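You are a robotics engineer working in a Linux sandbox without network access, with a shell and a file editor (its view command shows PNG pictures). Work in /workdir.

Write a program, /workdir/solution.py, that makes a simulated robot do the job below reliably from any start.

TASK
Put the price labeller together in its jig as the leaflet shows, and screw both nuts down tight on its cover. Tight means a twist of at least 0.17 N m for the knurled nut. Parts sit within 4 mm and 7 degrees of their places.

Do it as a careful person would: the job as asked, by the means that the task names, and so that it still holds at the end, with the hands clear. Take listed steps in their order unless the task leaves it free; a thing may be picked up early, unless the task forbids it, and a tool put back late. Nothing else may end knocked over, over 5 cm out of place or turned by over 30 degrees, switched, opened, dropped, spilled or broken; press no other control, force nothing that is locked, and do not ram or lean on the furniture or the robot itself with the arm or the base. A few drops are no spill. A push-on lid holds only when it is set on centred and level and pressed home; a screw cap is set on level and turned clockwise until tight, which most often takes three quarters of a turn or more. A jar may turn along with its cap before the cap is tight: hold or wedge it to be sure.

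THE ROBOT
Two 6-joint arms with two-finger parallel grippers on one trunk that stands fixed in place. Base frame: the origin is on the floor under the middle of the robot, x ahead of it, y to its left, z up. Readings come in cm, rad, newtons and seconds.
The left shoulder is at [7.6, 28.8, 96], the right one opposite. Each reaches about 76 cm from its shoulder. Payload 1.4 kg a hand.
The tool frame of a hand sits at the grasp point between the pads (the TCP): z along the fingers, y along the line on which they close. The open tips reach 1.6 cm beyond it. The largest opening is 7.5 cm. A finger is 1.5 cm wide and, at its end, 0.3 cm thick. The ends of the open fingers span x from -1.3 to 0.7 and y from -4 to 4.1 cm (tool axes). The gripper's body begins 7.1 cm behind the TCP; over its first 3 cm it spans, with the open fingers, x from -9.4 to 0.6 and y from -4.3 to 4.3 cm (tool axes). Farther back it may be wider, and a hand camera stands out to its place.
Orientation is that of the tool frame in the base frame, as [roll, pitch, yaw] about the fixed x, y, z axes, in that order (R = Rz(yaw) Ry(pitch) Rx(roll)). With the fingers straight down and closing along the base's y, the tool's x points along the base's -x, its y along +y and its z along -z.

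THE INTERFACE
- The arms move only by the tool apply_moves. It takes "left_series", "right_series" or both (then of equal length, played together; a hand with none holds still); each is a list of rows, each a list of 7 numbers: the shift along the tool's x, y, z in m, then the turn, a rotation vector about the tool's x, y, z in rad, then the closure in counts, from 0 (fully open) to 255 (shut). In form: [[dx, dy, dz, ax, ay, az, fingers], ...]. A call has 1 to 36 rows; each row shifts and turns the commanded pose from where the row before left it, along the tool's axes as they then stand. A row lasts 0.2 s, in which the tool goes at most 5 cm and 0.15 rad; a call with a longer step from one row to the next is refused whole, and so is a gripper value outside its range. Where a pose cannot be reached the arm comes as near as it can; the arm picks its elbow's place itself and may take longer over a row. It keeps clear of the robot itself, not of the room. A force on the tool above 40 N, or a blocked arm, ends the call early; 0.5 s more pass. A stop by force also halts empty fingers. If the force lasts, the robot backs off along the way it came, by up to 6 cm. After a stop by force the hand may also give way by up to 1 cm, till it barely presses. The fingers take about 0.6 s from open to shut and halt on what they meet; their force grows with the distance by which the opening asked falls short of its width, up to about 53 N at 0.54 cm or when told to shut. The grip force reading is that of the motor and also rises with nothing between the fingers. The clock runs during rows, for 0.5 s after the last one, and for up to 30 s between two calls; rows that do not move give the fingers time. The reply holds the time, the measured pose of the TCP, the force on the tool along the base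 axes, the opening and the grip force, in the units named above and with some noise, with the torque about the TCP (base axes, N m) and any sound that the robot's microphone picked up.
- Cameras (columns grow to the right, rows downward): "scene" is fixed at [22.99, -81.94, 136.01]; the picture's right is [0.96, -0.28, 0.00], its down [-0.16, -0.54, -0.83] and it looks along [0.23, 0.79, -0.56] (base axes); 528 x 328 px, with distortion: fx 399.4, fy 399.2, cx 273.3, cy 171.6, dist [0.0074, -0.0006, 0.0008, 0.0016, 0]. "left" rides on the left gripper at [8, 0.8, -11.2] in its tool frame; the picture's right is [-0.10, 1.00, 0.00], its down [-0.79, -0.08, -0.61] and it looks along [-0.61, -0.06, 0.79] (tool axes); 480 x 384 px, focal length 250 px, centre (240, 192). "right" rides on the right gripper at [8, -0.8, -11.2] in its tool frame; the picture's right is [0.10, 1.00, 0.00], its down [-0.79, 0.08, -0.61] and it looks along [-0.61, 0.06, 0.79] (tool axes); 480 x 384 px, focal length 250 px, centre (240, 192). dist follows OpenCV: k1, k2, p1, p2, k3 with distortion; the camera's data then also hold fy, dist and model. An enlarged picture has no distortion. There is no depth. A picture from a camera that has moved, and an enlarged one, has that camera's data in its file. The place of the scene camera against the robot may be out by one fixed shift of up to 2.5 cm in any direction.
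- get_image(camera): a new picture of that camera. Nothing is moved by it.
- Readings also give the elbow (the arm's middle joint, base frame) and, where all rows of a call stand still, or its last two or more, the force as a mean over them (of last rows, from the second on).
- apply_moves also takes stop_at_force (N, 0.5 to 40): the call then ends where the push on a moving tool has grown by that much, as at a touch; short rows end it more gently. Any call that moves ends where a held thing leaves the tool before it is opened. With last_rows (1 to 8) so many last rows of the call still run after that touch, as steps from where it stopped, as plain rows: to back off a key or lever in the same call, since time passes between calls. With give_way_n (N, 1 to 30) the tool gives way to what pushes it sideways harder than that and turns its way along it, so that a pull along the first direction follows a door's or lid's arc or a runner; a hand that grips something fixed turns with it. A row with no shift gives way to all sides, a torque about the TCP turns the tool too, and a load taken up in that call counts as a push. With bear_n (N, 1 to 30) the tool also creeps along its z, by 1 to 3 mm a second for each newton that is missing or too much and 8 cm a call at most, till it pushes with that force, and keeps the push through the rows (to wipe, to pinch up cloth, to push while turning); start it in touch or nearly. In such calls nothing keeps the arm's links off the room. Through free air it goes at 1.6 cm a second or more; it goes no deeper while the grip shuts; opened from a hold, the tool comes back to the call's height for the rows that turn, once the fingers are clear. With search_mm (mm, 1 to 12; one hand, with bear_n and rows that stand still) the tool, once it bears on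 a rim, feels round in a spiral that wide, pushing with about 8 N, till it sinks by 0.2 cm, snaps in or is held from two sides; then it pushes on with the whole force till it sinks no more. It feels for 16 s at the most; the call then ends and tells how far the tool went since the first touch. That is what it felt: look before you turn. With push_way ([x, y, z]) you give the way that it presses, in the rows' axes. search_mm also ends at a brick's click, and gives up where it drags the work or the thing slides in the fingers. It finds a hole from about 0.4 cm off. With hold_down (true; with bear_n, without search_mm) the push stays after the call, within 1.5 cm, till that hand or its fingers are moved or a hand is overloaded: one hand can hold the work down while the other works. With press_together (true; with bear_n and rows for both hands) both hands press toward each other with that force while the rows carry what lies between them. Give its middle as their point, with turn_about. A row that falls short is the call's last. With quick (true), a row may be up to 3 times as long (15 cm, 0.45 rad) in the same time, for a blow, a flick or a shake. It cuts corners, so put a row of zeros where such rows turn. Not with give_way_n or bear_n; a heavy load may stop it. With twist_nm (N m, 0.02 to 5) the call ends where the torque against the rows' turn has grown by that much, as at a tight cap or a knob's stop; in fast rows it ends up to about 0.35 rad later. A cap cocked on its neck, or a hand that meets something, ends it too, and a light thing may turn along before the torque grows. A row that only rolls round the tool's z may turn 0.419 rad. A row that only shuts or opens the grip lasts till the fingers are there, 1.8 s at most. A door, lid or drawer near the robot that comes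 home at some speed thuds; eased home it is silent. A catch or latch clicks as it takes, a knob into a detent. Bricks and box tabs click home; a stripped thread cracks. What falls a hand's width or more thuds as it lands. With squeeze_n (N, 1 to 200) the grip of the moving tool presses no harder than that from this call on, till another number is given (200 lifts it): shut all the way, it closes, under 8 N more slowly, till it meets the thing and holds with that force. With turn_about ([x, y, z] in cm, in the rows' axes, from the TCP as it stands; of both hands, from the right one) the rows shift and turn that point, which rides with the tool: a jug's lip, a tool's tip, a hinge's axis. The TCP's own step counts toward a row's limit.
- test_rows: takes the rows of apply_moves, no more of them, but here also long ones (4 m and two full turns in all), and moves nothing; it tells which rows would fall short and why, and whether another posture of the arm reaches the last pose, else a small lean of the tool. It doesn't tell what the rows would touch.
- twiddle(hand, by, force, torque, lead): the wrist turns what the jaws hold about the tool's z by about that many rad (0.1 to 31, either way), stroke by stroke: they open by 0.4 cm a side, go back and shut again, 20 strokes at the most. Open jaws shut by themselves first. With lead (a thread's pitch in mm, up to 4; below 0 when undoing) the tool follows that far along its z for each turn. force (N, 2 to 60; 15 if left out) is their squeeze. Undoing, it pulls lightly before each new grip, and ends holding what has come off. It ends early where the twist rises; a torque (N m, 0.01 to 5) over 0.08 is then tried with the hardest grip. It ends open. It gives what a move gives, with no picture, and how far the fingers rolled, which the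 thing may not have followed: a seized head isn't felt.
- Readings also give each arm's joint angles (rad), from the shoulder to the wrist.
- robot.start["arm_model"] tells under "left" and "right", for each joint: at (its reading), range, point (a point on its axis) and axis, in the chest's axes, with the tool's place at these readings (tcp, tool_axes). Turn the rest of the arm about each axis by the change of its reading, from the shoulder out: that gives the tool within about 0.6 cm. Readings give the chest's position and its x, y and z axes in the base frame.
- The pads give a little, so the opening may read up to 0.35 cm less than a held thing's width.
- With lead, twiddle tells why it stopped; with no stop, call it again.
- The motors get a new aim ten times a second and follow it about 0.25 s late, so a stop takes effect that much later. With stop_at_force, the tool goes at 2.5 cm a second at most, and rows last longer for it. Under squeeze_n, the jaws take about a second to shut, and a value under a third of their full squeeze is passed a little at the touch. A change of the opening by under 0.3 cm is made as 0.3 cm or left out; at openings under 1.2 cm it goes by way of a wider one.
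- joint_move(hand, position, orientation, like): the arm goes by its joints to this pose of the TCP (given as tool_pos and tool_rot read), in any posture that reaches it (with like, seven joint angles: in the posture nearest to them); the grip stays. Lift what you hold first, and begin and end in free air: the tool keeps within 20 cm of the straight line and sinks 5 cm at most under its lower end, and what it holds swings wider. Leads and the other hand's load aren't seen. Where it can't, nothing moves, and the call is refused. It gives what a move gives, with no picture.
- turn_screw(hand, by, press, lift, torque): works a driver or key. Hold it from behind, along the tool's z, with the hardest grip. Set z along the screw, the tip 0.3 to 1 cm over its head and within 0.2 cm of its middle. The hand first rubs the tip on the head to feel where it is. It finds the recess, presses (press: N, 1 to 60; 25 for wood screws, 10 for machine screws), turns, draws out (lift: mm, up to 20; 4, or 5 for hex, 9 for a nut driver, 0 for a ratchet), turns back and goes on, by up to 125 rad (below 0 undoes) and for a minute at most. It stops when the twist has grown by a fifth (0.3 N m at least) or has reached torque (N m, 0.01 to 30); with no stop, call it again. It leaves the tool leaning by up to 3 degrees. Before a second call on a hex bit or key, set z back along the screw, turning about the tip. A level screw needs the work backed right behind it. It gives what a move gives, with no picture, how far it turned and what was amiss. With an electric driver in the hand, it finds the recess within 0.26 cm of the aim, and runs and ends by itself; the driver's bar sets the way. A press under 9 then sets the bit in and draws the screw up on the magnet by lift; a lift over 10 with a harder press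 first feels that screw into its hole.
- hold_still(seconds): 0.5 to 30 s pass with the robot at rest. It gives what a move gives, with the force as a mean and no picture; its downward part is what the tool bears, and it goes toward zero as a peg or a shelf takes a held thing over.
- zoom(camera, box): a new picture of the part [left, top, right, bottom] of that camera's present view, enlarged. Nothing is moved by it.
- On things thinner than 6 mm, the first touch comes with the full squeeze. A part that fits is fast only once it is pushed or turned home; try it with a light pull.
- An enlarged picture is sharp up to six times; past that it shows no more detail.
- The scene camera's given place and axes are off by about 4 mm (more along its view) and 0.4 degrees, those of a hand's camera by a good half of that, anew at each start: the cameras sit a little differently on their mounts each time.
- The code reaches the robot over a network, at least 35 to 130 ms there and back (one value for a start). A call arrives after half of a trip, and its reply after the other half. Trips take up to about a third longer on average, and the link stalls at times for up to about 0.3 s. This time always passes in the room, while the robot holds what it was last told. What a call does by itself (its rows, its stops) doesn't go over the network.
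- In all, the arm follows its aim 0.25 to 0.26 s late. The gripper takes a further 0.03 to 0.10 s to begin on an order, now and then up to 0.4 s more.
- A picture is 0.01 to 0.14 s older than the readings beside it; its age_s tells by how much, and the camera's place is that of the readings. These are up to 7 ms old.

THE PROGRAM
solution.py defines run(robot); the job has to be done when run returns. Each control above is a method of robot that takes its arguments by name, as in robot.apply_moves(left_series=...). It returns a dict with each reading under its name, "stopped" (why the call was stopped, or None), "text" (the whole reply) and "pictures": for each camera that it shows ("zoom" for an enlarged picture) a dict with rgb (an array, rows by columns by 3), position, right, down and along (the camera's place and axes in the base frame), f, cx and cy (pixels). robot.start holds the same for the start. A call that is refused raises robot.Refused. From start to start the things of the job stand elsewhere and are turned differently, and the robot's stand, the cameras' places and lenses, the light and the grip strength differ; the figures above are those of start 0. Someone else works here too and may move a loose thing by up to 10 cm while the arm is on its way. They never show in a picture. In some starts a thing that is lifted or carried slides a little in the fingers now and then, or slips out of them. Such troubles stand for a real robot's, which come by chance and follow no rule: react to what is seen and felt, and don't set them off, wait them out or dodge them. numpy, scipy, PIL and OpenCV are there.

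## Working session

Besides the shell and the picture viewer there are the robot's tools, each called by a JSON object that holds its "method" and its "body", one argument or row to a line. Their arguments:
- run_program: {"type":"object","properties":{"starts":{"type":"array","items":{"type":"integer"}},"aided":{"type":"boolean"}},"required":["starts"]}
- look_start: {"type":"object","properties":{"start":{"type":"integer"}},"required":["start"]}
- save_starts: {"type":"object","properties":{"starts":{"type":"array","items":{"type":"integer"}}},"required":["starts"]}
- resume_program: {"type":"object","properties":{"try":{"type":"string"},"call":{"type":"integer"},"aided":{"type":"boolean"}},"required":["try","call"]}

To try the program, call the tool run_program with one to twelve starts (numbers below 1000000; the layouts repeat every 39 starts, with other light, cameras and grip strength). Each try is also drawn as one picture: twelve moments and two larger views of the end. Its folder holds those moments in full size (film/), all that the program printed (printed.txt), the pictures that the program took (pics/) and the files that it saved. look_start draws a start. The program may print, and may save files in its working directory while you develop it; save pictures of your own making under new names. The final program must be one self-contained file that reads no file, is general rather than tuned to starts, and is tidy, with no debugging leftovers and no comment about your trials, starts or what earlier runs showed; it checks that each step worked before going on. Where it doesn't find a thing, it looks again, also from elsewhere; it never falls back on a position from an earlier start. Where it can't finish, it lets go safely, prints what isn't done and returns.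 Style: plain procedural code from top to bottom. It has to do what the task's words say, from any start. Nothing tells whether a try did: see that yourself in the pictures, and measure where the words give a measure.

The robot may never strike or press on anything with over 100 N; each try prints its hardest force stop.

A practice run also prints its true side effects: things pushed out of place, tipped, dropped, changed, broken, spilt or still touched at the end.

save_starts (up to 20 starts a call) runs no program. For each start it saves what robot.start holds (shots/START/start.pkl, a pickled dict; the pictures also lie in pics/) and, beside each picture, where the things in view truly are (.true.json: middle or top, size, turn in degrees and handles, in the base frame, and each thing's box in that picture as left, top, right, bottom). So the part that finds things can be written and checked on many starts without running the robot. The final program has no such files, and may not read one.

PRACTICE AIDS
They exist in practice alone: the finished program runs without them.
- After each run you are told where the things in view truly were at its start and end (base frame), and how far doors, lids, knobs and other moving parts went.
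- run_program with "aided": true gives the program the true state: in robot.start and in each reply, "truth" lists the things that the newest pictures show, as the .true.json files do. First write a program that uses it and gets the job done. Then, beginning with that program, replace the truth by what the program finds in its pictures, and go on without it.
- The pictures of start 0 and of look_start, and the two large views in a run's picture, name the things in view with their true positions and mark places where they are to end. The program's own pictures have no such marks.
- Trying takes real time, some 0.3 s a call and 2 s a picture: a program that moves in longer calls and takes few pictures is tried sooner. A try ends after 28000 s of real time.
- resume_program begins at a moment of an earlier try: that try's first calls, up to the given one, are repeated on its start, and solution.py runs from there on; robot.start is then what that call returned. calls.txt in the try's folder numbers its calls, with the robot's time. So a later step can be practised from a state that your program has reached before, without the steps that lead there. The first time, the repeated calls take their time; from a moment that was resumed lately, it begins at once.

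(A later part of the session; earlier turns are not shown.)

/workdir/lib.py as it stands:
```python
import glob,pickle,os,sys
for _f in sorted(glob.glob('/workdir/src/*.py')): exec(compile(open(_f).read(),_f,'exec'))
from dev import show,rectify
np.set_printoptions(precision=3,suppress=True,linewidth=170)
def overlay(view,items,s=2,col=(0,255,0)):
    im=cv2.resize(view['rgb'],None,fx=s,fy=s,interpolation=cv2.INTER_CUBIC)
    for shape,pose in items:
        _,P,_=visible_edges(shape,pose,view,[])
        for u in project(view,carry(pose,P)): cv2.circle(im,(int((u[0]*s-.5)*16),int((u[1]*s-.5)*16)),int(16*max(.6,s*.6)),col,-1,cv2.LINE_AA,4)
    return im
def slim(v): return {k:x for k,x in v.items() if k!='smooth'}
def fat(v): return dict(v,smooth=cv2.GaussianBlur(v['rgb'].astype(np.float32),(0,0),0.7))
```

```bash
cd /workdir; grep -A200 "SNAP 2" runs/014_start3/log.txt | cut -c1-110 | grep -v "approach"| head -110
```

```text
[218] SNAP 2
[218] PLAN wheel left cost 1.0 pitch 42 open 3.8 seat q (0.0,1.1,1.1,0.2,-0.1,-0.0) (-0.7,0.7,1.8,-0.1,0.4,0.5
[222]    sight wheel 1.00 (-0.2,-0.3,-1.4) deg(0.3,0.3,-0.0)
[229]     move z9.3 (1.6,1.3,-2.2) F (3.7,0.4,-0.3) w2.56
[229]   pick wheel True w 2.56/2.56
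[230]    sight wheel 1.00 (-2.3,0.1,-1.0) deg(-0.0,-0.5,0.0)
[233]    sight wheel 1.00 (1.5,-0.1,1.8) deg(-0.1,-1.4,0.1)
[234]    jig 0.85 n851 (-0.1,-0.9,0.3) mrad(0.7,2.8,1.5)
[236]    sight wheel 1.00 (-0.1,-0.1,0.2) deg(0.0,-0.1,-0.0)
[237]    jig 0.84 n850 (-0.3,-0.8,0.3) mrad(1.0,3.3,0.4)
[239]     move z5.4 (0.0,-0.1,1.0) F (-1.1,-0.1,1.0) w2.41
[240]     move z3.8 (0.3,-1.1,2.7) F (0.2,0.1,2.8) w2.41
[240]   insert True
[242]     move z9.3 (-0.3,0.1,1.9) F (-0.7,0.8,-0.7) w3.13
[246]    jig 0.92 n1142 (0.9,0.1,-0.3) mrad(1.9,0.4,-0.5)
[249]    jig 0.88 n860 (0.7,-0.4,-0.2) mrad(-1.0,-0.9,-0.7)
[249]   identify feed wheel 0.99 (-2.6,5.3,2.6) y93 T0
[249] DONE wheel (0.2,-0.5,-0.2) t=402
[249] SNAP 3
[249] PLAN lever left cost 1.5 pitch 28 open 2.3 seat q (-0.2,0.3,2.5,0.5,0.5,1.9) (-0.7,1.2,0.7,0.9,-0.4,-0.9
[253]    sight lever 0.72 (0.5,-1.6,0.1) deg(0.8,0.6,0.5)
[257]     move z9.3 (2.1,0.2,0.6) F (0.3,0.0,-0.7) w1.22
[257]   pick lever True w 1.22/1.10
[258]    sight lever 0.72 (0.6,0.4,1.0) deg(0.0,0.5,-0.2)
[261]    sight lever 0.67 (0.1,0.1,0.0) deg(0.3,-0.0,-0.0)
[262]    jig 0.85 n590 (-0.2,-0.3,0.3) mrad(-0.2,2.0,-1.9)
[264]    sight lever 0.70 (-0.0,0.0,-0.1) deg(0.2,-0.0,-0.1)
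[265]    jig 0.86 n595 (-0.8,-1.4,0.5) mrad(-1.2,2.2,-2.5)
[267]    sight lever 0.70 (0.1,0.0,-0.1) deg(0.1,0.0,-0.0)
[268]    jig 0.87 n582 (0.5,-0.6,0.8) mrad(-0.6,1.7,-1.8)
[270]     move z5.4 (-0.7,-0.8,0.9) F (0.3,-1.1,0.2) w1.22
[271]     move z3.8 (-0.2,-0.4,2.1) F (-1.7,1.1,0.1) w1.22
[271]   insert True
[273]     move z9.3 (1.8,-1.9,2.0) F (1.2,-1.2,0.3) w1.94
[277]    jig 0.91 n893 (-0.5,0.1,-0.2) mrad(-0.6,-0.7,3.6)
[280]    jig 0.94 n1016 (0.8,-1.2,0.4) mrad(-1.7,-0.8,-2.8)
[280]   identify lever 0.92 (-3.4,-4.7,2.6) y0 T2
[280] DONE lever (1.1,-0.0,-0.5) t=456
[280] SNAP 4
[280] PLAN spring left cost 2.8 pitch 21 open 2.4 seat q (-0.1,0.4,2.3,0.3,0.4,1.2) (-0.8,1.1,0.9,0.5,0.0,-0.8
[285]    sight spring 0.83 (0.2,0.5,-0.2) deg(-0.2,0.1,1.4)
[289]     move z9.3 (1.5,0.2,2.7) F (-1.4,0.4,-0.6) w1.12
[289]   pick spring True w 1.12/1.20
[290]    sight spring 0.92 (0.1,-0.1,-0.0) deg(-0.0,3.5,-0.1)
[293]    sight spring 0.89 (-0.6,0.1,-0.3) deg(0.1,3.9,0.2)
[294]    jig 0.91 n513 (-0.3,-0.8,0.4) mrad(0.5,0.5,-0.8)
[296]    sight spring 0.83 (-1.1,-0.0,-0.6) deg(0.1,4.2,0.1)
[297]    jig 0.91 n488 (-0.2,-0.7,0.2) mrad(0.2,0.2,0.2)
[299]    sight spring 0.73 (-1.0,0.1,-0.5) deg(0.1,2.9,0.1)
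[300]    jig 0.89 n505 (-0.3,-0.9,-0.2) mrad(0.1,1.3,-0.0)
[302]     move z3.8 (2.2,-2.1,11.5) F (-1.7,1.7,4.6) w1.12
[303]     feel (1.7,-2.9,10.9)
[304]     move z6.1 (0.8,0.7,-1.8) F (-1.3,1.0,-1.2) w1.12
[306]    sight spring 0.66 (-0.7,0.1,-0.3) deg(0.0,1.5,0.0)
[307]    jig 0.88 n508 (-0.3,-1.0,0.0) mrad(-0.3,1.7,0.2)
[309]    sight spring 0.91 (0.7,-0.0,0.8) deg(0.0,7.6,0.0)
[310]    jig 0.86 n492 (0.1,-0.5,-0.1) mrad(0.5,0.8,1.2)
[312]    sight spring 0.79 (0.0,-0.1,0.0) deg(-0.1,0.3,-0.1)
[313]    jig 0.88 n462 (-0.4,-1.8,0.9) mrad(-1.4,-0.2,-0.7)
[315]     move z3.8 (-0.2,0.7,5.8) F (-3.0,1.0,2.9) w1.12
[315]   insert True
[317]     move z5.7 (0.9,1.6,-3.5) F (1.8,-0.7,-1.0) w1.84
[318]     move z9.3 (1.9,-0.7,0.2) F (2.6,-3.0,-0.5) w1.84
[322]    jig 0.90 n902 (-0.6,1.4,-0.6) mrad(-0.6,-0.5,1.0)
[325]    jig 0.96 n758 (-0.1,0.6,-0.2) mrad(-1.1,-1.2,-2.6)
[325]   identify spring 0.78 (1.6,-5.5,3.3) y179 T1
[325] DONE spring (-0.4,0.2,1.4) t=532
[325] SNAP 5
[325] PLAN roll right cost 0.6 pitch 28 open 6.8 seat q (1.0,1.0,1.1,0.5,0.0,0.1) (0.6,1.0,1.2,0.5,-0.3,-0.6)
[329]    sight roll 0.88 (-4.6,2.2,0.6) deg(0.2,0.2,-0.0)
[333]     move z9.3 (-1.0,-1.1,-5.4) F (-0.9,-0.3,-1.1) w5.54
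[333]   pick roll True w 5.54/5.60
[334]    sight roll 0.95 (-3.6,0.1,-3.9) deg(-0.1,-0.4,0.1)
[337]    sight roll 0.96 (0.4,-0.1,-0.3) deg(0.0,-0.1,-0.0)
[338]    jig 0.94 n618 (-0.3,0.2,-0.0) mrad(-0.1,1.5,-4.2)
[340]    sight roll 0.96 (0.2,0.0,-0.2) deg(0.0,0.1,-0.0)
[341]    jig 0.94 n607 (-0.5,0.6,0.0) mrad(-0.9,0.9,-4.5)
[343]     move z4.7 (-0.6,-0.2,0.4) F (-1.3,-0.4,0.0) w5.51
[344]     move z3.3 (-0.0,-0.2,3.5) F (3.3,2.0,2.2) w5.51
[344]   insert True
[346]     move z9.3 (2.2,1.2,0.2) F (-0.2,-0.9,-0.3) w6.19
[350]    jig 0.92 n586 (0.2,0.0,0.4) mrad(1.7,-0.1,-2.0)
[353]    jig 0.94 n770 (-0.3,1.1,-0.2) mrad(0.9,-0.2,-1.0)
[353]   identify label roll 0.93 (1.7,1.7,2.7) y48 T0
[353] DONE roll (0.7,0.1,-0.2) t=575
[353] SNAP 6
[353] PLAN cover right cost 1.1 pitch 21 open 6.2 seat q (-0.2,0.7,1.7,0.5,-0.3,-0.9) (0.5,1.0,1.0,0.7,-0.0,-0
[357]    sight cover 0.91 (0.6,-0.6,0.7) deg(0.1,0.2,-0.1)
[363]     move z9.3 (-1.1,-0.3,-1.9) F (1.2,0.6,-0.6) w4.86
[363]   pick cover True w 4.86/5.00
[364]    sight cover 0.89 (0.6,0.1,-0.4) deg(-0.1,-0.0,0.1)
[367]    sight cover 0.89 (0.1,0.0,-0.3) deg(-0.0,0.2,0.1)
[368]    jig 0.89 n248 (-0.8,1.8,0.3) mrad(1.1,1.0,-0.4)
[370]    sight cover 0.89 (-0.0,-0.0,0.1) deg(-0.0,-0.1,-0.0)
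[371]    jig 0.89 n235 (-1.0,1.7,-0.1) mrad(0.7,0.9,-0.7)
[373]     move z7.5 (-0.3,-0.6,2.6) F (0.4,-0.3,-0.9) w4.86
[374]     move z5.8 (0.2,0.4,5.1) F (1.9,1.7,2.0) w4.86
[374]   insert True
[376]     move z9.3 (1.6,1.4,7.2) F (-1.5,-1.6,-0.8) w5.54
[380]    jig 0.89 n262 (0.5,-0.5,1.1) mrad(-1.2,-1.3,-0.8)
[383]    jig 0.91 n322 (-0.2,0.5,0.0) mrad(2.4,-0.5,0.5)
[383]   identify cover 0.84 (0.3,0.1,4.4) y0 T0
[383] DONE cover (0.6,0.4,0.6) t=621
[383] SNAP 7
```

```bash
cd /workdir; ls; wc -l src/*.py; cat solution.py; cat harness.py
```

```text
__pycache__
cal0.pkl
cal1.pkl
case1.pkl
case2.pkl
casefit.py
dev.py
devboot.py
harness.py
kin.py
lib.py
mont.py
partfit.py
pics
pl.py
plot.py
runs
shots
solution.py
src
start0
sv.py
t1.py
t10.py
t11.py
t12.py
t13.py
t14.py
t15.py
t16.py
t17.py
t2.py
t3.py
t4.py
t5.py
t6.py
t7.py
t8.py
t9.py
tr.py
vis.py
vv.py
  195 src/a_geometry.py
  205 src/b_shapes.py
  154 src/c_fit.py
   38 src/c_room.py
  306 src/d_arm.py
  120 src/e_jig.py
  415 src/f_find.py
  226 src/g_plan.py
  188 src/h_do.py
   40 src/y_scene.py
 1887 total
import sys; sys.path.insert(0,'/workdir')
from harness import *
def body(robot):
    sc=lib.new_scene(robot)
    if not lib.get_bearings(sc): return print('no bearings')
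    lib.find_furniture(sc);lib.survey(sc)
    for p in sc['parts'][:7]:
        if not lib.assemble(sc,p): print('failed',p['kind']);break
    for a in sc['arms']: lib.park(a)
def run(robot): go(robot,body)
"""dev wrapper: logs what the program does (log.txt), keeps the views (V.pkl), and the scene at checkpoints"""
import lib,os,pickle,time,traceback,numpy as np
from lib import *
G=vars(lib);S={'calls':0,'views':[],'scene':None,'truth':None,'t':0}
def log(*a):
    with open('log.txt','a') as f: print(f"[{S['calls']}]",*a,file=f)
def r(x,k=10): return '('+','.join(f'{v:.1f}' for v in np.ravel(x)*k)+')'
class Proxy:
    def __init__(s,rb): s.rb=rb;s.start=rb.start;s.Refused=rb.Refused
    def __getattr__(s,n):
        def call(**k):
            x=getattr(s.rb,n)(**k);S['calls']+=1;S['last']=x;S['t']=x.get('time_s',S['t'])
            if x.get('truth'): S['truth']=x['truth']
            if x.get('stopped'): log('STOPPED',n,x['stopped'])
            if 'ound' in x['text'] or 'heard' in x['text']: log('TEXT',[l for l in x['text'].split('\n') if 'ound' in l or 'heard' in l])
            return x
        return call
def wrap(name,after,before=None):
    f=G[name]
    def g(*a,**k):
        b=before(*a,**k) if before else None
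        x=f(*a,**k);after(x,b,*a,**k);return x
    G[name]=g
def short(p): return p['kind'].split()[-1]
def injig(kind,pose):
    q=inverse(S['scene']['jig'])@pose;return f"{r(middle_of(kind,q),1)} y{np.degrees(heading(q)):.0f} T{np.degrees(lean(q)):.0f}"
def a_look(v,b,arm,*a,**k): S['views'].append(dict(call=S['calls'],view={k:x for k,x in v.items() if k in('rgb','pose','f','centre','blockers')},tool=tool(arm),hand=arm['name'],width=arm['width'],truth=S['truth'],fits=[]))
wrap('look',a_look)
def a_fp(x,b,kind,pose,views,*a,**k):
    S['score']=x[1]
    if len(views)==1 and S['views'] and views[0]['rgb'] is S['views'][-1]['view']['rgb']: S['views'][-1]['fits']=[(kind,x[0],x[1],pose)]
wrap('fit_part',a_fp)
wrap('fit_shape',lambda x,b,*a,**k:S.update(fs=x[1:]))
wrap('identify',lambda x,b,kind,*a,**k:log('  identify',kind,f'{x[0]:.2f}',injig(kind,x[1]) if x[1] is not None else ''))
def a_plan(x,b,scene,part):
    if x is None: return log('PLAN',short(part),'none')
    T=x['pose']@x['grasp']['pose'];U=x['goal']@x['grasp']['pose']
    log('PLAN',short(part),x['arm']['name'],f"cost {x['cost']:.1f} pitch {np.degrees(-np.arcsin(T[2,0])):.0f} open {x['opening']:.1f}",'seat' if x['seats'] else 'via '+injig(part['kind'],x['goal']),'q',r(angles_for(x['arm'],T),1),r(angles_for(x['arm'],U),1))
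wrap('plan',a_plan)
wrap('approach',lambda x,b,arm,goal:log('    approach',r(tool(arm)[:3,3]-goal[:3,3]),'rot',r(difference(tool(arm),goal)[3:],1000)))
wrap('move',lambda x,b,arm,goal,*a,**k:log('    move',f'z{goal[2,3]-TABLE:.1f}',r(tool(arm)[:3,3]-goal[:3,3]),'F',r(arm['force'],1),f"w{arm['width']:.2f}"))
def a_sp(x,b,scene,arm,part,pose,spread,reach,axes=np.eye(3),*a):
    k=part['kind']
    log('   sight',short(part),f"{S['score']:.2f}",'NONE' if x is None else r(axes.T@(middle_of(k,x)-middle_of(k,pose)))+' deg'+r(axes.T@difference(x,pose)[3:],57.3))
wrap('sight_part',a_sp)
def a_sj(x,b,scene,arm,*a):
    p=tool(arm)[:3,3];log('   jig',f"{S['fs'][0]:.2f} n{S['fs'][1]}",r(carry(x@inverse(scene['jig']),p)-p),'mrad'+r(difference(x,scene['jig'])[3:],1000))
    S['views'][-1]['fits']=[('case',x,S['fs'][0],scene['jig'])]
wrap('sight_jig',a_sj)
wrap('pick',lambda x,b,scene,part,way:log('  pick',short(part),x,f"w {way['arm']['width']:.2f}/{way['grasp']['width']:.2f}"))
wrap('feel_round',lambda x,b,arm,*a:log('    feel',r(tool(arm)[:3,3]-arm['goal'][:3,3])))
wrap('insert',lambda x,b,*a:log('  insert',x))
wrap('search',lambda x,b,scene,part,*a:log('  SEARCH',short(part),x))
def snapshot(scene,tag):
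    rb=scene['arms'][0]['robot']
    for a in scene['arms']: a['robot']=None
    pickle.dump(scene,open(f'scene_{tag}.pkl','wb'))
    for a in scene['arms']: a['robot']=rb
    log('SNAP',tag)
def a_as(x,b,scene,part):
    log('DONE' if x else 'FAILED',short(part),r(middle_of(part['kind'],part['pose'])-middle_of(part['kind'],scene['jig']@part['seat'])) if 'pose' in part else '',f"t={S['t']:.0f}");snapshot(scene,[p is part for p in scene['parts']].index(True)+1)
wrap('assemble',a_as)
wrap('new_scene',lambda x,*a:S.update(scene=x))
wrap('survey',lambda x,b,scene:snapshot(scene,0))
def restore(robot,path):
    sc=pickle.load(open(path,'rb'));S['scene']=sc
    for a in sc['arms']: a['robot']=robot
    for p in sc['parts']: p['shape']=SHAPES[p['kind']]
    return sc
def go(robot,body):
    try: body(Proxy(robot))
    except Exception: log(traceback.format_exc());print(traceback.format_exc())
    pickle.dump(S['views'],open('V.pkl','wb'))
```

```bash
cd /workdir; cat src/a_geometry.py src/b_shapes.py src/c_fit.py src/c_room.py
```

```text
"""Put the price labeller together in its jig and tighten both nuts.

Lengths are in cm, angles in rad unless a name says degrees. Poses are 4 x 4 matrices in the base frame.
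"""
import functools

import cv2
import numpy as np
from scipy import ndimage
from scipy.optimize import least_squares
from scipy.spatial import ConvexHull
from scipy.spatial.transform import Rotation

HANDS = ("left", "right")
UP = np.array([0.0, 0.0, 1.0])
TABLE = 74.0


# ---------------------------------------------------------------- geometry

def turn(vector):
    return cv2.Rodrigues(np.asarray(vector, float))[0]


def turn_vector(rotation):
    return Rotation.from_matrix(rotation).as_rotvec()


def frame(position=(0, 0, 0), rotation=None):
    pose = np.eye(4)
    pose[:3, 3] = position
    if rotation is not None:
        pose[:3, :3] = rotation
    return pose


def flat(x, y, z, yaw=0.0):
    return frame((x, y, z), turn((0, 0, yaw)))


def inverse(pose):
    return frame(-pose[:3, :3].T @ pose[:3, 3], pose[:3, :3].T)


def carry(pose, points):
    return np.asarray(points, float) @ pose[:3, :3].T + pose[:3, 3]


def shifted(pose, shift):
    return frame(pose[:3, 3] + shift, pose[:3, :3])


def nudged(pose, step, pivot):
    """The pose shifted by step[:3] and turned by step[3:] about the pivot."""
    rotation = turn(step[3:])
    return frame(pivot + step[:3] - rotation @ pivot, rotation) @ pose


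def difference(pose, other):
    """Shift and turn that lead from the other pose to this one."""
    return np.r_[pose[:3, 3] - other[:3, 3], turn_vector(pose[:3, :3] @ other[:3, :3].T)]


def unit(vector):
    return vector / np.maximum(np.linalg.norm(vector, axis=-1, keepdims=True), 1e-9)


def squared_up(matrix):
    left, _, right = np.linalg.svd(np.asarray(matrix, float))
    return left @ right


def heading(pose):
    return np.arctan2(pose[1, 0], pose[0, 0])


def lean(pose):
    return np.arccos(np.clip(pose[2, 2], -1, 1))


def wrapped(angle, period=2 * np.pi):
    return (angle + period / 2) % period - period / 2


# ---------------------------------------------------------------- shapes as edges and convex solids

def new_shape():
    return {"points": np.zeros((0, 3)), "tangents": np.zeros((0, 3)), "barrels": [], "solids": [], "paint": {},
            "rough": 0.03}


def add_line(shape, start, end, step=0.3, margin=0.1):
    start, end = np.array(start, float), np.array(end, float)
    length = np.linalg.norm(end - start)
    margin = min(margin, 0.3 * length)
    along = np.linspace(margin, length - margin, max(2, int(length / step)))
    tangent = (end - start) / length
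    shape["points"] = np.vstack([shape["points"], start + along[:, None] * tangent])
    shape["tangents"] = np.vstack([shape["tangents"], np.tile(tangent, (len(along), 1))])


def add_loop(shape, corners, z, step=0.3, margin=0.1):
    for start, end in zip(corners, np.roll(corners, -1, axis=0)):
        add_line(shape, (*start, z), (*end, z), step, margin)


def add_ring(shape, x, y, radius, z, count=24):
    angle = np.arange(count) * 2 * np.pi / count
    spokes = np.c_[np.cos(angle), np.sin(angle), 0 * angle]
    shape["points"] = np.vstack([shape["points"], (x, y, z) + radius * spokes])
    shape["tangents"] = np.vstack([shape["tangents"], np.cross(UP, spokes)])


def prism(corners, low, high):
    """Planes (outward normal, offset) of an upright convex prism."""
    corners = np.array(corners, float)
    sides = np.roll(corners, -1, axis=0) - corners
    normals = unit(np.c_[sides[:, 1], -sides[:, 0]])
    normals *= np.sign(np.sum(normals * (corners - corners.mean(0)), 1))[:, None]
    walls = np.c_[normals, np.zeros(len(corners)), -np.sum(normals * corners, 1)]
    return np.vstack([walls, (0, 0, 1, -high), (0, 0, -1, low)])


def rectangle(x0, x1, y0, y1):
    return np.array([(x0, y0), (x1, y0), (x1, y1), (x0, y1)], float)


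def disc(x, y, radius, count=12):
    angle = np.arange(count) * 2 * np.pi / count
    return np.c_[x + radius * np.cos(angle), y + radius * np.sin(angle)]


def add_block(shape, corners, low, high, step=0.3):
    add_loop(shape, corners, high, step)
    add_loop(shape, corners, low, step)
    shape["solids"].append(prism(corners, low, high))


def add_post(shape, x, y, radius, low, high, chamfer=(0.0, 0.0), count=24):
    """An upright cylinder whose top may be chamfered by (inward, downward)."""
    shoulder = high - chamfer[1]
    add_ring(shape, x, y, radius, low, count)
    add_ring(shape, x, y, radius, shoulder, count)
    shape["barrels"].append((x, y, radius, low, shoulder))
    shape["solids"].append(prism(disc(x, y, radius), low, shoulder))
    if chamfer[1]:
        add_ring(shape, x, y, radius - chamfer[0], high, count)
        shape["solids"].append(prism(disc(x, y, radius - 0.7 * chamfer[0]), shoulder - 0.1, high))


def add_paint(shape, colour, places, z):
    shape["paint"][colour] = np.vstack([shape["paint"].get(colour, np.zeros((0, 3))), [(*at, z) for at in places]])


def hull(points):
    return np.unique(ConvexHull(np.array(points, float)).equations.round(6), axis=0)


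def inset(corners, distance):
    """An anticlockwise outline moved inward."""
    sides = unit(np.roll(corners, -1, axis=0) - corners)
    after = np.c_[-sides[:, 1], sides[:, 0]]
    before = np.roll(after, 1, axis=0)
    return corners + distance * (after + before) / (1 + np.sum(after * before, 1))[:, None]


def placed(solids, pose):
    back = inverse(pose)
    return [planes @ back for planes in solids]


def hidden(points, eye, solids, grow=-0.02):
    """Which points the solids hide from the eye."""
    rays = eye - points
    length = np.linalg.norm(rays, axis=1)
    rays = rays / length[:, None]
    covered = np.zeros(len(points), bool)
    for planes in solids:
        height = points @ planes[:, :3].T + planes[:, 3] - grow
        rate = rays @ planes[:, :3].T
        crossing = -height / np.where(np.abs(rate) < 1e-9, 1e-9, rate)
        entry = np.where(rate < -1e-9, crossing, 0).max(1)
        leave = np.minimum(np.where(rate >= -1e-9, crossing, np.inf).min(1), length)
        covered |= leave > entry + 0.01
    return covered


def clearance(points, solids):
    """How far the points stay from the solids, at least."""
    if not len(points) or not len(solids):
        return np.inf
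    planes = np.vstack(solids)
    firsts = np.cumsum([0] + [len(solid) for solid in solids[:-1]])
    return np.maximum.reduceat(planes[:, :3] @ points.T + planes[:, 3:], firsts, axis=0).min()


# ---------------------------------------------------------------- the labeller (frame: middle of the jig, on the table)

OUTLINE = np.array([(-4.795, -1.496), (-0.596, -2.133), (-0.586, -11.31), (1.629, -11.92), (3.758, -11.314),
                    (3.751, -2.106), (5.238, -0.506), (5.238, 10.717), (3.835, 12.021), (-2.985, 12.021),
                    (-4.795, 10.515)])
HALVES = [0, 1, 5, 6, 7, 8, 9, 10], [1, 2, 3, 4, 5]
FLOOR, RIM, COIL_PITCH = 1.64, 3.0, 0.293
LEVER_PIN, WHEEL_PIN, ROLLER_PIN, HUB = (-3.171, 0.299), (-2.575, 5.297), (-2.581, 9.295), (1.618, 1.701)
STUDS = ((3.62, 10.6), (1.6, -10.2))
POCKET, CRADLE = (1.41, 7.69), (1.594, -5.495)
JIG_PEGS = ((-5.32, 1.494), (-5.323, 7.496), (-1.118, -5.498), (1.636, -12.46), (0.419, 12.541), (5.755, 1.506),
            (5.75, 7.493), (4.275, -7.488))


def jig_shape():
    shape = new_shape()
    for corners, z, step, margin in ((rectangle(-6.911, 6.915, -13.919, 13.912), 1.178, 0.7, 0.5),
                                     (rectangle(-5.556, -2.178, -10.008, -6.508), 1.587, 0.5, 0.1)):
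        add_loop(shape, corners, z, step, margin)
        shape["solids"].append(prism(corners, 0, z))
    for peg in JIG_PEGS:
        add_post(shape, *peg, 0.496, 1.18, 2.309, (0.129, 0.265), 10)
    return shape


def case_shape():
    shape = jig_shape()
    shape["solids"] += [prism(inset(OUTLINE[half], 0.1), 1.2, FLOOR) for half in HALVES]
    inner = inset(OUTLINE, 0.343)
    for k in range(len(OUTLINE)):
        a, b, c, d = OUTLINE[k - 1], OUTLINE[k], inner[k - 1], inner[k]
        if k == 1:
            a, c = a + 0.58 * (b - a), c + 0.58 * (d - c)
        for start, end, z in ((a, b, RIM), (c, d, RIM), (a, b, 1.257), (c, d, FLOOR)):
            add_line(shape, (*start, z), (*end, z), 0.35, 0.4)
        shape["solids"].append(prism([a, b, d, c], 1.2, RIM))
    for pin, radius, chamfer in ((LEVER_PIN, 0.29, 0.103), (WHEEL_PIN, 0.271, 0.095), (ROLLER_PIN, 0.19, 0.062)):
        add_post(shape, *pin, radius, FLOOR, 3.8, (chamfer, 0.178), 10)
    add_post(shape, *HUB, 1.234, FLOOR, 3.615, (0.137, 0.244))
    for stud in STUDS:
        add_post(shape, *stud, 0.567, FLOOR, 4.0, count=14)
        add_post(shape, *stud, 0.293, 4.0, 5.2, (0.085, 0.094), 10)
    outer = rectangle(-2.186, 2.186, -1.595, 1.595) + POCKET
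    lip = inset(outer, 0.232)
    for k in range(4):
        shape["solids"].append(prism([outer[k - 1], outer[k], lip[k], lip[k - 1]], FLOOR, 2.28))
    for corners, z in ((outer, 2.28), (lip, 2.28), (outer, 1.67), (inset(outer, 0.37), 1.67)):
        add_loop(shape, corners, z, 0.35, 0.3)
    add_cradle(shape, CRADLE, FLOOR, 3.38)
    return shape


def add_cradle(shape, middle, low, high):
    for end in (-1, 1):
        for side in (-1, 1):
            add_block(shape, rectangle(0.68, 0.98, 1.18, 1.83) * (side, end) + middle, low, high - 0.1)
        shape["solids"].append(prism(rectangle(-0.68, 0.68, 1.18, 1.83) * (1, end) + middle, low, high - 0.78))
        add_block(shape, rectangle(-0.625, 0.625, 2.13, 2.43) * (1, end) + middle, low, high)


# ---------------------------------------------------------------- the parts (frames: as they sit in the case, z from below)

def ring_shape(radius, height, hole, colour, rough=0.03):
    shape = dict(new_shape(), rough=rough)
    add_post(shape, 0, 0, radius, 0, height, count=48)
    for z in (0, height):
        add_ring(shape, 0, 0, hole, z, 20)
    for z in (0.4 * height, height - 0.1):
        add_paint(shape, colour, disc(0, 0, 0.4 * hole + 0.6 * radius, 8), z)
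    return shape


def roll_shape():
    shape = ring_shape(2.793, 2.18, 1.486, "pale")
    add_ring(shape, 0, 0, 1.3, 2.18, 20)
    add_paint(shape, "brown", disc(0, 0, 1.36), 2.18)
    return shape


def head_shape():
    shape = new_shape()
    add_block(shape, rectangle(-1.77, 1.77, -1.175, 1.175), 0.03, 1.57, 0.2)
    shape["barrels"] += [(x, y, 0.1, 0.1, 1.47) for x, y in rectangle(-1.67, 1.67, -1.075, 1.075)]
    add_post(shape, 0.882, 0, 0.658, 1.57, 2.165)
    add_loop(shape, rectangle(-1.38, -0.451, -1.046, 1.046), 1.57, 0.2)
    add_paint(shape, "dark", [(x, y) for x in (-1.5, -0.5, 0.5, 1.5) for y in (-0.95, 0.95)], 0.3)
    add_paint(shape, "dark", [(-0.15, -0.9), (-0.15, 0.9), (1.5, -0.95), (1.5, 0.95)], 1.5)
    add_paint(shape, "pale", disc(0.882, 0, 0.3, 6), 2.165)
    return shape


def lever_shape():
    shape = new_shape()
    add_post(shape, 0, 0, 0.898, 0, 1.96, count=30)
    for z in (0, 1.96):
        add_ring(shape, 0, 0, 0.35, z, 16)
    back = np.array([(0.496, -0.8), (0.221, -5.0), (-0.482, -11.03)])
    front = np.array([(-0.58, -0.8), (-0.879, -4.96), (-1.6, -10.75)])
    for z in (0.02, 1.94):
        add_line(shape, (*back[2], z), (*front[2], z), 0.1, 0.35)
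    for k in (0, 1):
        for side in (back, front):
            for z in (0.02, 1.94):
                add_line(shape, (*side[k], z), (*side[k + 1], z), 0.3, 0.15 + 0.2 * k)
        shape["solids"].append(prism([back[k], back[k + 1], front[k + 1], front[k]], 0.02, 1.94))
        add_paint(shape, "grey", np.linspace(back[k] + front[k], back[k + 1] + front[k + 1], 7)[:-1] / 2, 1.0)
    return shape


def spring_shape():
    shape = dict(new_shape(), rod=(0.56, 1.93, 0.6), rough=0.12)
    for y in (-2, -1, 0, 1, 2):
        around = disc(0, 0.6, 0.6, 8)
        shape["points"] = np.vstack([shape["points"], np.insert(around, 1, y, axis=1)])
    shape["solids"].append(hull((shape["points"] - 0.6 * UP) * 0.85 + 0.6 * UP))
    add_paint(shape, "coil", [(x, y) for x in (-0.25, 0.25) for y in np.linspace(-1.6, 1.6, 7)], 0.6)
    add_paint(shape, "plain", [(x, y) for x in (-0.95, 0.95) for y in (-1.6, -0.5, 0.5, 1.6)] + [(0, -2.5), (0, 2.5)], 0.6)
    return shape


def cover_shape():
    shape = new_shape()
    for z in (0.09, 1.245):
        add_loop(shape, inset(OUTLINE, -0.016), z, 0.4, 0.45)
    shape["solids"] += [prism(OUTLINE[half], 0, 1.245) for half in HALVES]
    add_post(shape, 1.62, 1.69, 2.504, 1.245, 2.5, (0.2, 0.21), 36)
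    for stud in STUDS:
        add_ring(shape, *stud, 0.33, 1.245, 14)
    add_paint(shape, "orange", inset(OUTLINE, 0.8), 1.245)
    return shape


# ---------------------------------------------------------------- what else stands on the table, and the hand

def board_shape(pegs):
    shape = new_shape()
    add_block(shape, rectangle(-15, 15, -10, 10), 0, 0.78, 1.0)
    for x, y, radius in pegs:
        add_post(shape, x, y, radius, 0.8, 1.7, count=8)
    return shape


def parts_board_shape():
    shape = board_shape([(-11.3, 5.4, 0.25), (2.8, -5, 0.2), (10.2, -5, 0.25), (9.8, 4.5, 1.2)])
    add_cradle(shape, (-5.2, -0.3), 0.8, 2.4)
    return shape


def leaflet_shape():
    shape = new_shape()
    face = np.array([(0, -21, 0), (0, 21, 0), (14, 21, 26.5), (14, -21, 26.5)])
    for start, end in zip(face, np.roll(face, -1, axis=0)):
        add_line(shape, start, end, 1.2)
    shape["solids"].append(hull(np.vstack([face, face * (0, 1, 0) + (19.3, 0, 0)])))
    return shape


def box_shape(x0, x1, y0, y1, low, high):
    shape = new_shape()
    add_block(shape, rectangle(x0, x1, y0, y1), low, high, 2.0)
    return shape


def finger_corners(side, opening):
    """Corners of a finger's cross-sections, from its tip backward."""
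    return [[(x, side * (opening / 2 + y), z) for x in (far, 0.7) for y in (0, thick)]
            for z, far, thick in ((1.6, -0.45, 0.24), (-1.2, -3.7, 0.66), (-3.8, -7.6, 1.75), (-6.5, -9.6, 2.9))]


@functools.lru_cache(maxsize=None)
def hand_shape(opening):
    shape = new_shape()
    for side in (-1, 1):
        sections = np.array(finger_corners(side, opening))
        for near, far, step in zip(sections, sections[1:], (0.3, 1, 1.5)):
            shape["solids"].append(hull(np.vstack([near, far])))
            for start, end in zip(near, far):
                add_line(shape, start, end, step, 0)
        add_line(shape, sections[0, 0], sections[0, 2], 0.25, 0)
    bodies = ([(x, y, z) for x in (-9.6, 0.8) for y in (-4.4, 4.4) for z in (-6.5, -10)],
              [(x, y, z) for x, y in disc(-4.4, 0, 3.6, 8) for z in (-10, -20)],
              [(x, y, z) for x, z in ((8.7, -10.65), (10.3, -12), (9, -13.8), (7.1, -12.3)) for y in (-2.3, 2.3)])
    shape["points"] = np.vstack([shape["points"], *bodies])
    shape["solids"] += [hull(body) for body in bodies]
    return shape


def fingertips_shape(opening):
    """The edges of the fingers that the hand's own camera sees."""
    shape = new_shape()
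    for side in (-1, 1):
        tip, inner, outer = ([(0.7, side * (opening / 2 + y), z) for y, z in line] for line in (
            ((0.03, 1.56), (0.2, 1.58)), ((0, 1.35), (0, -1.2)), ((0.24, 1.35), (0.65, -1.15), (1.38, -2.95))))
        for start, end, step in ((*tip, 0.02), (*inner, 0.2), (*outer[:2], 0.12), (*outer[1:], 0.12)):
            add_line(shape, start, end, step, 0.02)
    return shape


CASE, LEAFLET = case_shape(), leaflet_shape()
BOARDS = parts_board_shape(), board_shape([(-5, 6.3, 0.25), (5, 6.3, 0.25)])
SHAPES = {"print head": head_shape(), "ink roller": ring_shape(0.748, 2.0, 0.304, "purple"),
          "feed wheel": ring_shape(1.279, 1.98, 0.401, "blue", 0.06), "lever": lever_shape(), "spring": spring_shape(),
          "label roll": roll_shape(), "cover": cover_shape(), "nut": ring_shape(1.175, 1.193, 0.389, "yellow", 0.06)}
ROUND = ("ink roller", "feed wheel", "label roll", "nut")

# ---------------------------------------------------------------- fitting a shape to pictures

def project(view, points):
    seen = carry(inverse(view["pose"]), points)
    return seen[..., :2] / np.maximum(seen[..., 2:], 1e-3) * view["f"] + view["centre"]


def sample(image, pixels):
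    pixels = (pixels - 0.5).astype(np.float32)
    return cv2.remap(image, pixels[..., 0], pixels[..., 1], cv2.INTER_LINEAR, borderMode=cv2.BORDER_REPLICATE)


def in_picture(view, pixels, border=0):
    height, width = view["rgb"].shape[:2]
    return np.all((pixels > border) & (pixels < (width - border, height - border)), axis=-1)


def rod_outline(radius, half, height, eye):
    """The contour of a rod that lies along y."""
    away, towards = np.hypot(eye[0], eye[2] - height), np.arctan2(eye[2] - height, eye[0])
    graze = np.arccos(min(1.0, radius / away))
    marks = [(towards + side * graze, y, 0) for side in (-1, 1) for y in np.linspace(0.2 - half, half - 0.2, 18)]
    for end in (-half, half):
        facing = (eye[1] - end) * end > 0
        marks += [(towards + facing * np.pi + angle, end, 1) for angle in np.linspace(-1.1, 1.1, 14)]
    angle, y, across = np.transpose(marks)
    return (np.c_[radius * np.cos(angle), y, height + radius * np.sin(angle)],
            np.c_[-across * np.sin(angle), 1 - across, across * np.cos(angle)])


def outline(shape, eye):
    """The shape's edges and the contours of its round parts, in its own frame."""
    if "rod" in shape:
        return rod_outline(*shape["rod"], eye)
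    points, tangents = [shape["points"]], [shape["tangents"]]
    for x, y, radius, low, high in shape["barrels"]:
        away = np.hypot(eye[0] - x, eye[1] - y)
        bearing = np.arctan2(eye[1] - y, eye[0] - x)
        for side in (-1, 1):
            angle = bearing + side * np.arccos(min(1.0, radius / away))
            z = np.linspace(low, high, 10)[1:-1]
            points.append(np.c_[0 * z + x + radius * np.cos(angle), 0 * z + y + radius * np.sin(angle), z])
            tangents.append(np.tile(UP, (len(z), 1)))
    return np.vstack(points), np.vstack(tangents)


def visible_edges(shape, pose, view, blockers):
    eye = view["pose"][:3, 3]
    own_eye = carry(inverse(pose), eye)
    points, tangents = outline(shape, own_eye)
    world = carry(pose, points)
    keep = np.flatnonzero(in_picture(view, project(view, world), 4) & ((world - eye) @ view["pose"][:3, 2] > 2))
    keep = keep[~hidden(points[keep], own_eye, [] if "rod" in shape else shape["solids"])]
    keep = keep[~hidden(world[keep], eye, view["blockers"] + list(blockers), grow=0.08)]
    return keep, points[keep], tangents[keep]


def edge_strength(view, pixels, normals, reach):
    """How strong an edge is at each offset along each normal, from 0 to 1."""
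    offsets = np.arange(-reach - 1, reach + 2)
    across = pixels[:, None] + offsets[None, :, None] * normals[:, None]
    along = np.c_[-normals[:, 1], normals[:, 0]][:, None]
    colours = sum(sample(view["smooth"], across + k * along) for k in (-2, -1, 0, 1, 2)) / 5
    change = np.linalg.norm(colours[:, 2:] - colours[:, :-2], axis=2)
    return change / (change + 0.12 * colours[:, 1:-1].max(2) + 6)


def edge_terms(view, pose, points, tangents, pivot):
    """Pixels and normals of edge points, and how a step of the pose moves them along these normals."""
    world = carry(pose, points)
    pixels = project(view, world)
    along = unit(project(view, world + 0.01 * tangents @ pose[:3, :3].T) - pixels)
    normals = np.c_[-along[:, 1], along[:, 0]]
    seen = carry(inverse(view["pose"]), world)
    slope = np.c_[normals, -np.sum(normals * seen[:, :2], 1) / seen[:, 2]] * view["f"] / seen[:, 2:]
    slope = slope @ view["pose"][:3, :3].T
    return pixels, normals, np.c_[slope, np.cross(world - pivot, slope)]


def nearest_edges(strength, width):
    """Offset and strength of the likeliest edge on each profile."""
    reach = strength.shape[1] // 2
    offsets = np.arange(-reach, reach + 1)
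    peaks = np.zeros_like(strength)
    inner = strength[:, 1:-1]
    peaks[:, 1:-1] = inner * (inner >= strength[:, :-2]) * (inner > strength[:, 2:]) * (inner > 0.17)
    best = np.clip(np.argmax(peaks * np.exp(-0.5 * (offsets / width) ** 2), 1), 1, 2 * reach - 1)
    rows = np.arange(len(best))
    before, at, after = (s / (1 - s) for s in (strength[rows, best + k] for k in (-1, 0, 1)))
    return offsets[best] + 0.5 * (before - after) / np.minimum(before - 2 * at + after, -1e-6), peaks[rows, best]


def coarse_step(terms, information, reach):
    """The step of the pose that lays most edge points on edges, by an annealed random search."""
    random = np.random.default_rng(0)
    mean, spread = np.zeros(6), np.linalg.inv(information)
    for blur in (0.3, 0.2, 0.14, 0.1, 0.07, 0.05):
        steps = mean + random.standard_normal((500, 6)) @ np.linalg.cholesky(spread).T
        score = np.zeros(len(steps))
        for strength, slope in terms:
            half = strength.shape[1] // 2
            soft = ndimage.maximum_filter1d(strength, 1 + 2 * int(0.5 * blur * half * min(1, 0.8 / reach)), axis=1)
            soft = ndimage.gaussian_filter1d(soft, max(0.5, 0.4 * blur * half * min(1, 0.8 / reach)), axis=1)
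            soft[:, [0, -1]] = np.median(soft)
            index = np.clip(np.rint(slope @ steps.T).astype(int) + half, 0, 2 * half)
            score += np.take_along_axis(soft, index, 1).sum(0)
        best = steps[np.argsort(-score)[:30]]
        mean, spread = best.mean(0), 1.3 * np.cov(best.T) + 0.03 * spread
    return best[0]


def fit_shape(shape, pose, views, spread, reach=0.5, pivot=None, blockers=(), axes=np.eye(3)):
    """Move the shape onto the edges in the views.

    The spread is the uncertainty of the given pose: three shifts and three turns about the pivot, along the
    given axes. Gives the pose, the share of its visible edges that the views bear out, and their number.
    """
    start = pose
    pivot = pose[:3, 3] if pivot is None else pivot
    both = np.kron(np.eye(2), axes)
    information = both @ np.diag(1 / np.square(spread)) @ both.T
    widths = [width for width in (reach, reach / 2.5) if width > 0.2] + [0.15, 0.1, 0.05, 0.03]
    for width in widths:
        if width >= 0.1:
            edges = [(view, *visible_edges(shape, pose, view, blockers)[1:]) for view in views]
            edges = [entry for entry in edges if len(entry[1]) > 3]
            if not edges:
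                return pose, 0.0, 0
        terms, slopes, offsets, strengths, scales = [], [], [], [], []
        for view, points, tangents in edges:
            pixels, normals, slope = edge_terms(view, pose, points, tangents, pivot)
            per_cm = np.median(np.linalg.norm(slope[:, :3], axis=1))
            soft = max(max(width, shape["rough"]) * per_cm, 1.2)
            strength = edge_strength(view, pixels, normals, int(soft if width > 0.2 else 2 * soft) + 2)
            offset, peak = nearest_edges(strength, soft)
            terms.append((strength, slope))
            slopes.append(slope)
            offsets.append(offset)
            strengths.append(peak)
            scales.append(np.full(len(offset), max(0.4 * soft, 0.6)))
        if width > 0.2:
            pose = nudged(pose, coarse_step(terms, information * (reach / width) ** 2, width), pivot)
            continue
        slope, offset, peak, scale = (np.concatenate(part) for part in (slopes, offsets, strengths, scales))
        moved = np.r_[carry(pose @ inverse(start), pivot) - pivot, difference(pose, start)[3:]]
        step = np.zeros(6)
        for _ in range(5):
            weight = peak / (1 + ((offset - slope @ step) / scale) ** 2) ** 2 / (2 * scale) ** 2
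            step = np.linalg.solve((slope.T * weight) @ slope + information,
                                   (slope.T * weight) @ offset - information @ moved)
        pose = nudged(pose, step, pivot)
    return pose, np.mean((np.abs(offset - slope @ step) < 2 * scale) & (peak > 0.25)), len(offset)


# ---------------------------------------------------------------- keeping clear of things

def new_thing(kind, shape, pose, berth=0.0):
    """Something in the room; the hands keep the berth from it on top of their usual clearance."""
    return put({"kind": kind, "shape": shape, "berth": berth}, pose)


def put(thing, pose):
    points = carry(pose, thing["shape"]["points"])
    thing.update(pose=pose, points=points, solids=placed(thing["shape"]["solids"], pose),
                 low=points.min(0) - thing["berth"] - 1, high=points.max(0) + thing["berth"] + 1)
    return thing


def others(things, *left_out):
    return [thing for thing in things if not any(thing is one for one in left_out)]


def room(things, shape, pose):
    """How far the shape at this pose stays from the table and the things, up to 1 cm."""
    points = carry(pose, shape["points"])
    low, high = points.min(0), points.max(0)
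    gap = min(1.0, low[2] - TABLE)
    for thing in things:
        if gap > 0 and np.all(thing["low"] < high) and np.all(thing["high"] > low):
            near = points[np.all((points > thing["low"]) & (points < thing["high"]), 1)]
            theirs = carry(inverse(pose), thing["points"][thing["points"][:, 2] > low[2] - 1])
            gap = min(gap, min(clearance(near, thing["solids"]), clearance(theirs, shape["solids"])) - thing["berth"])
    return gap


def support(things, point):
    """The height of the table or board at this point."""
    for thing in things:
        if thing["kind"] == "board" and np.all(np.abs(carry(inverse(thing["pose"]), point)[:2]) < (15, 10)):
            return TABLE + 0.8
    return TABLE
```

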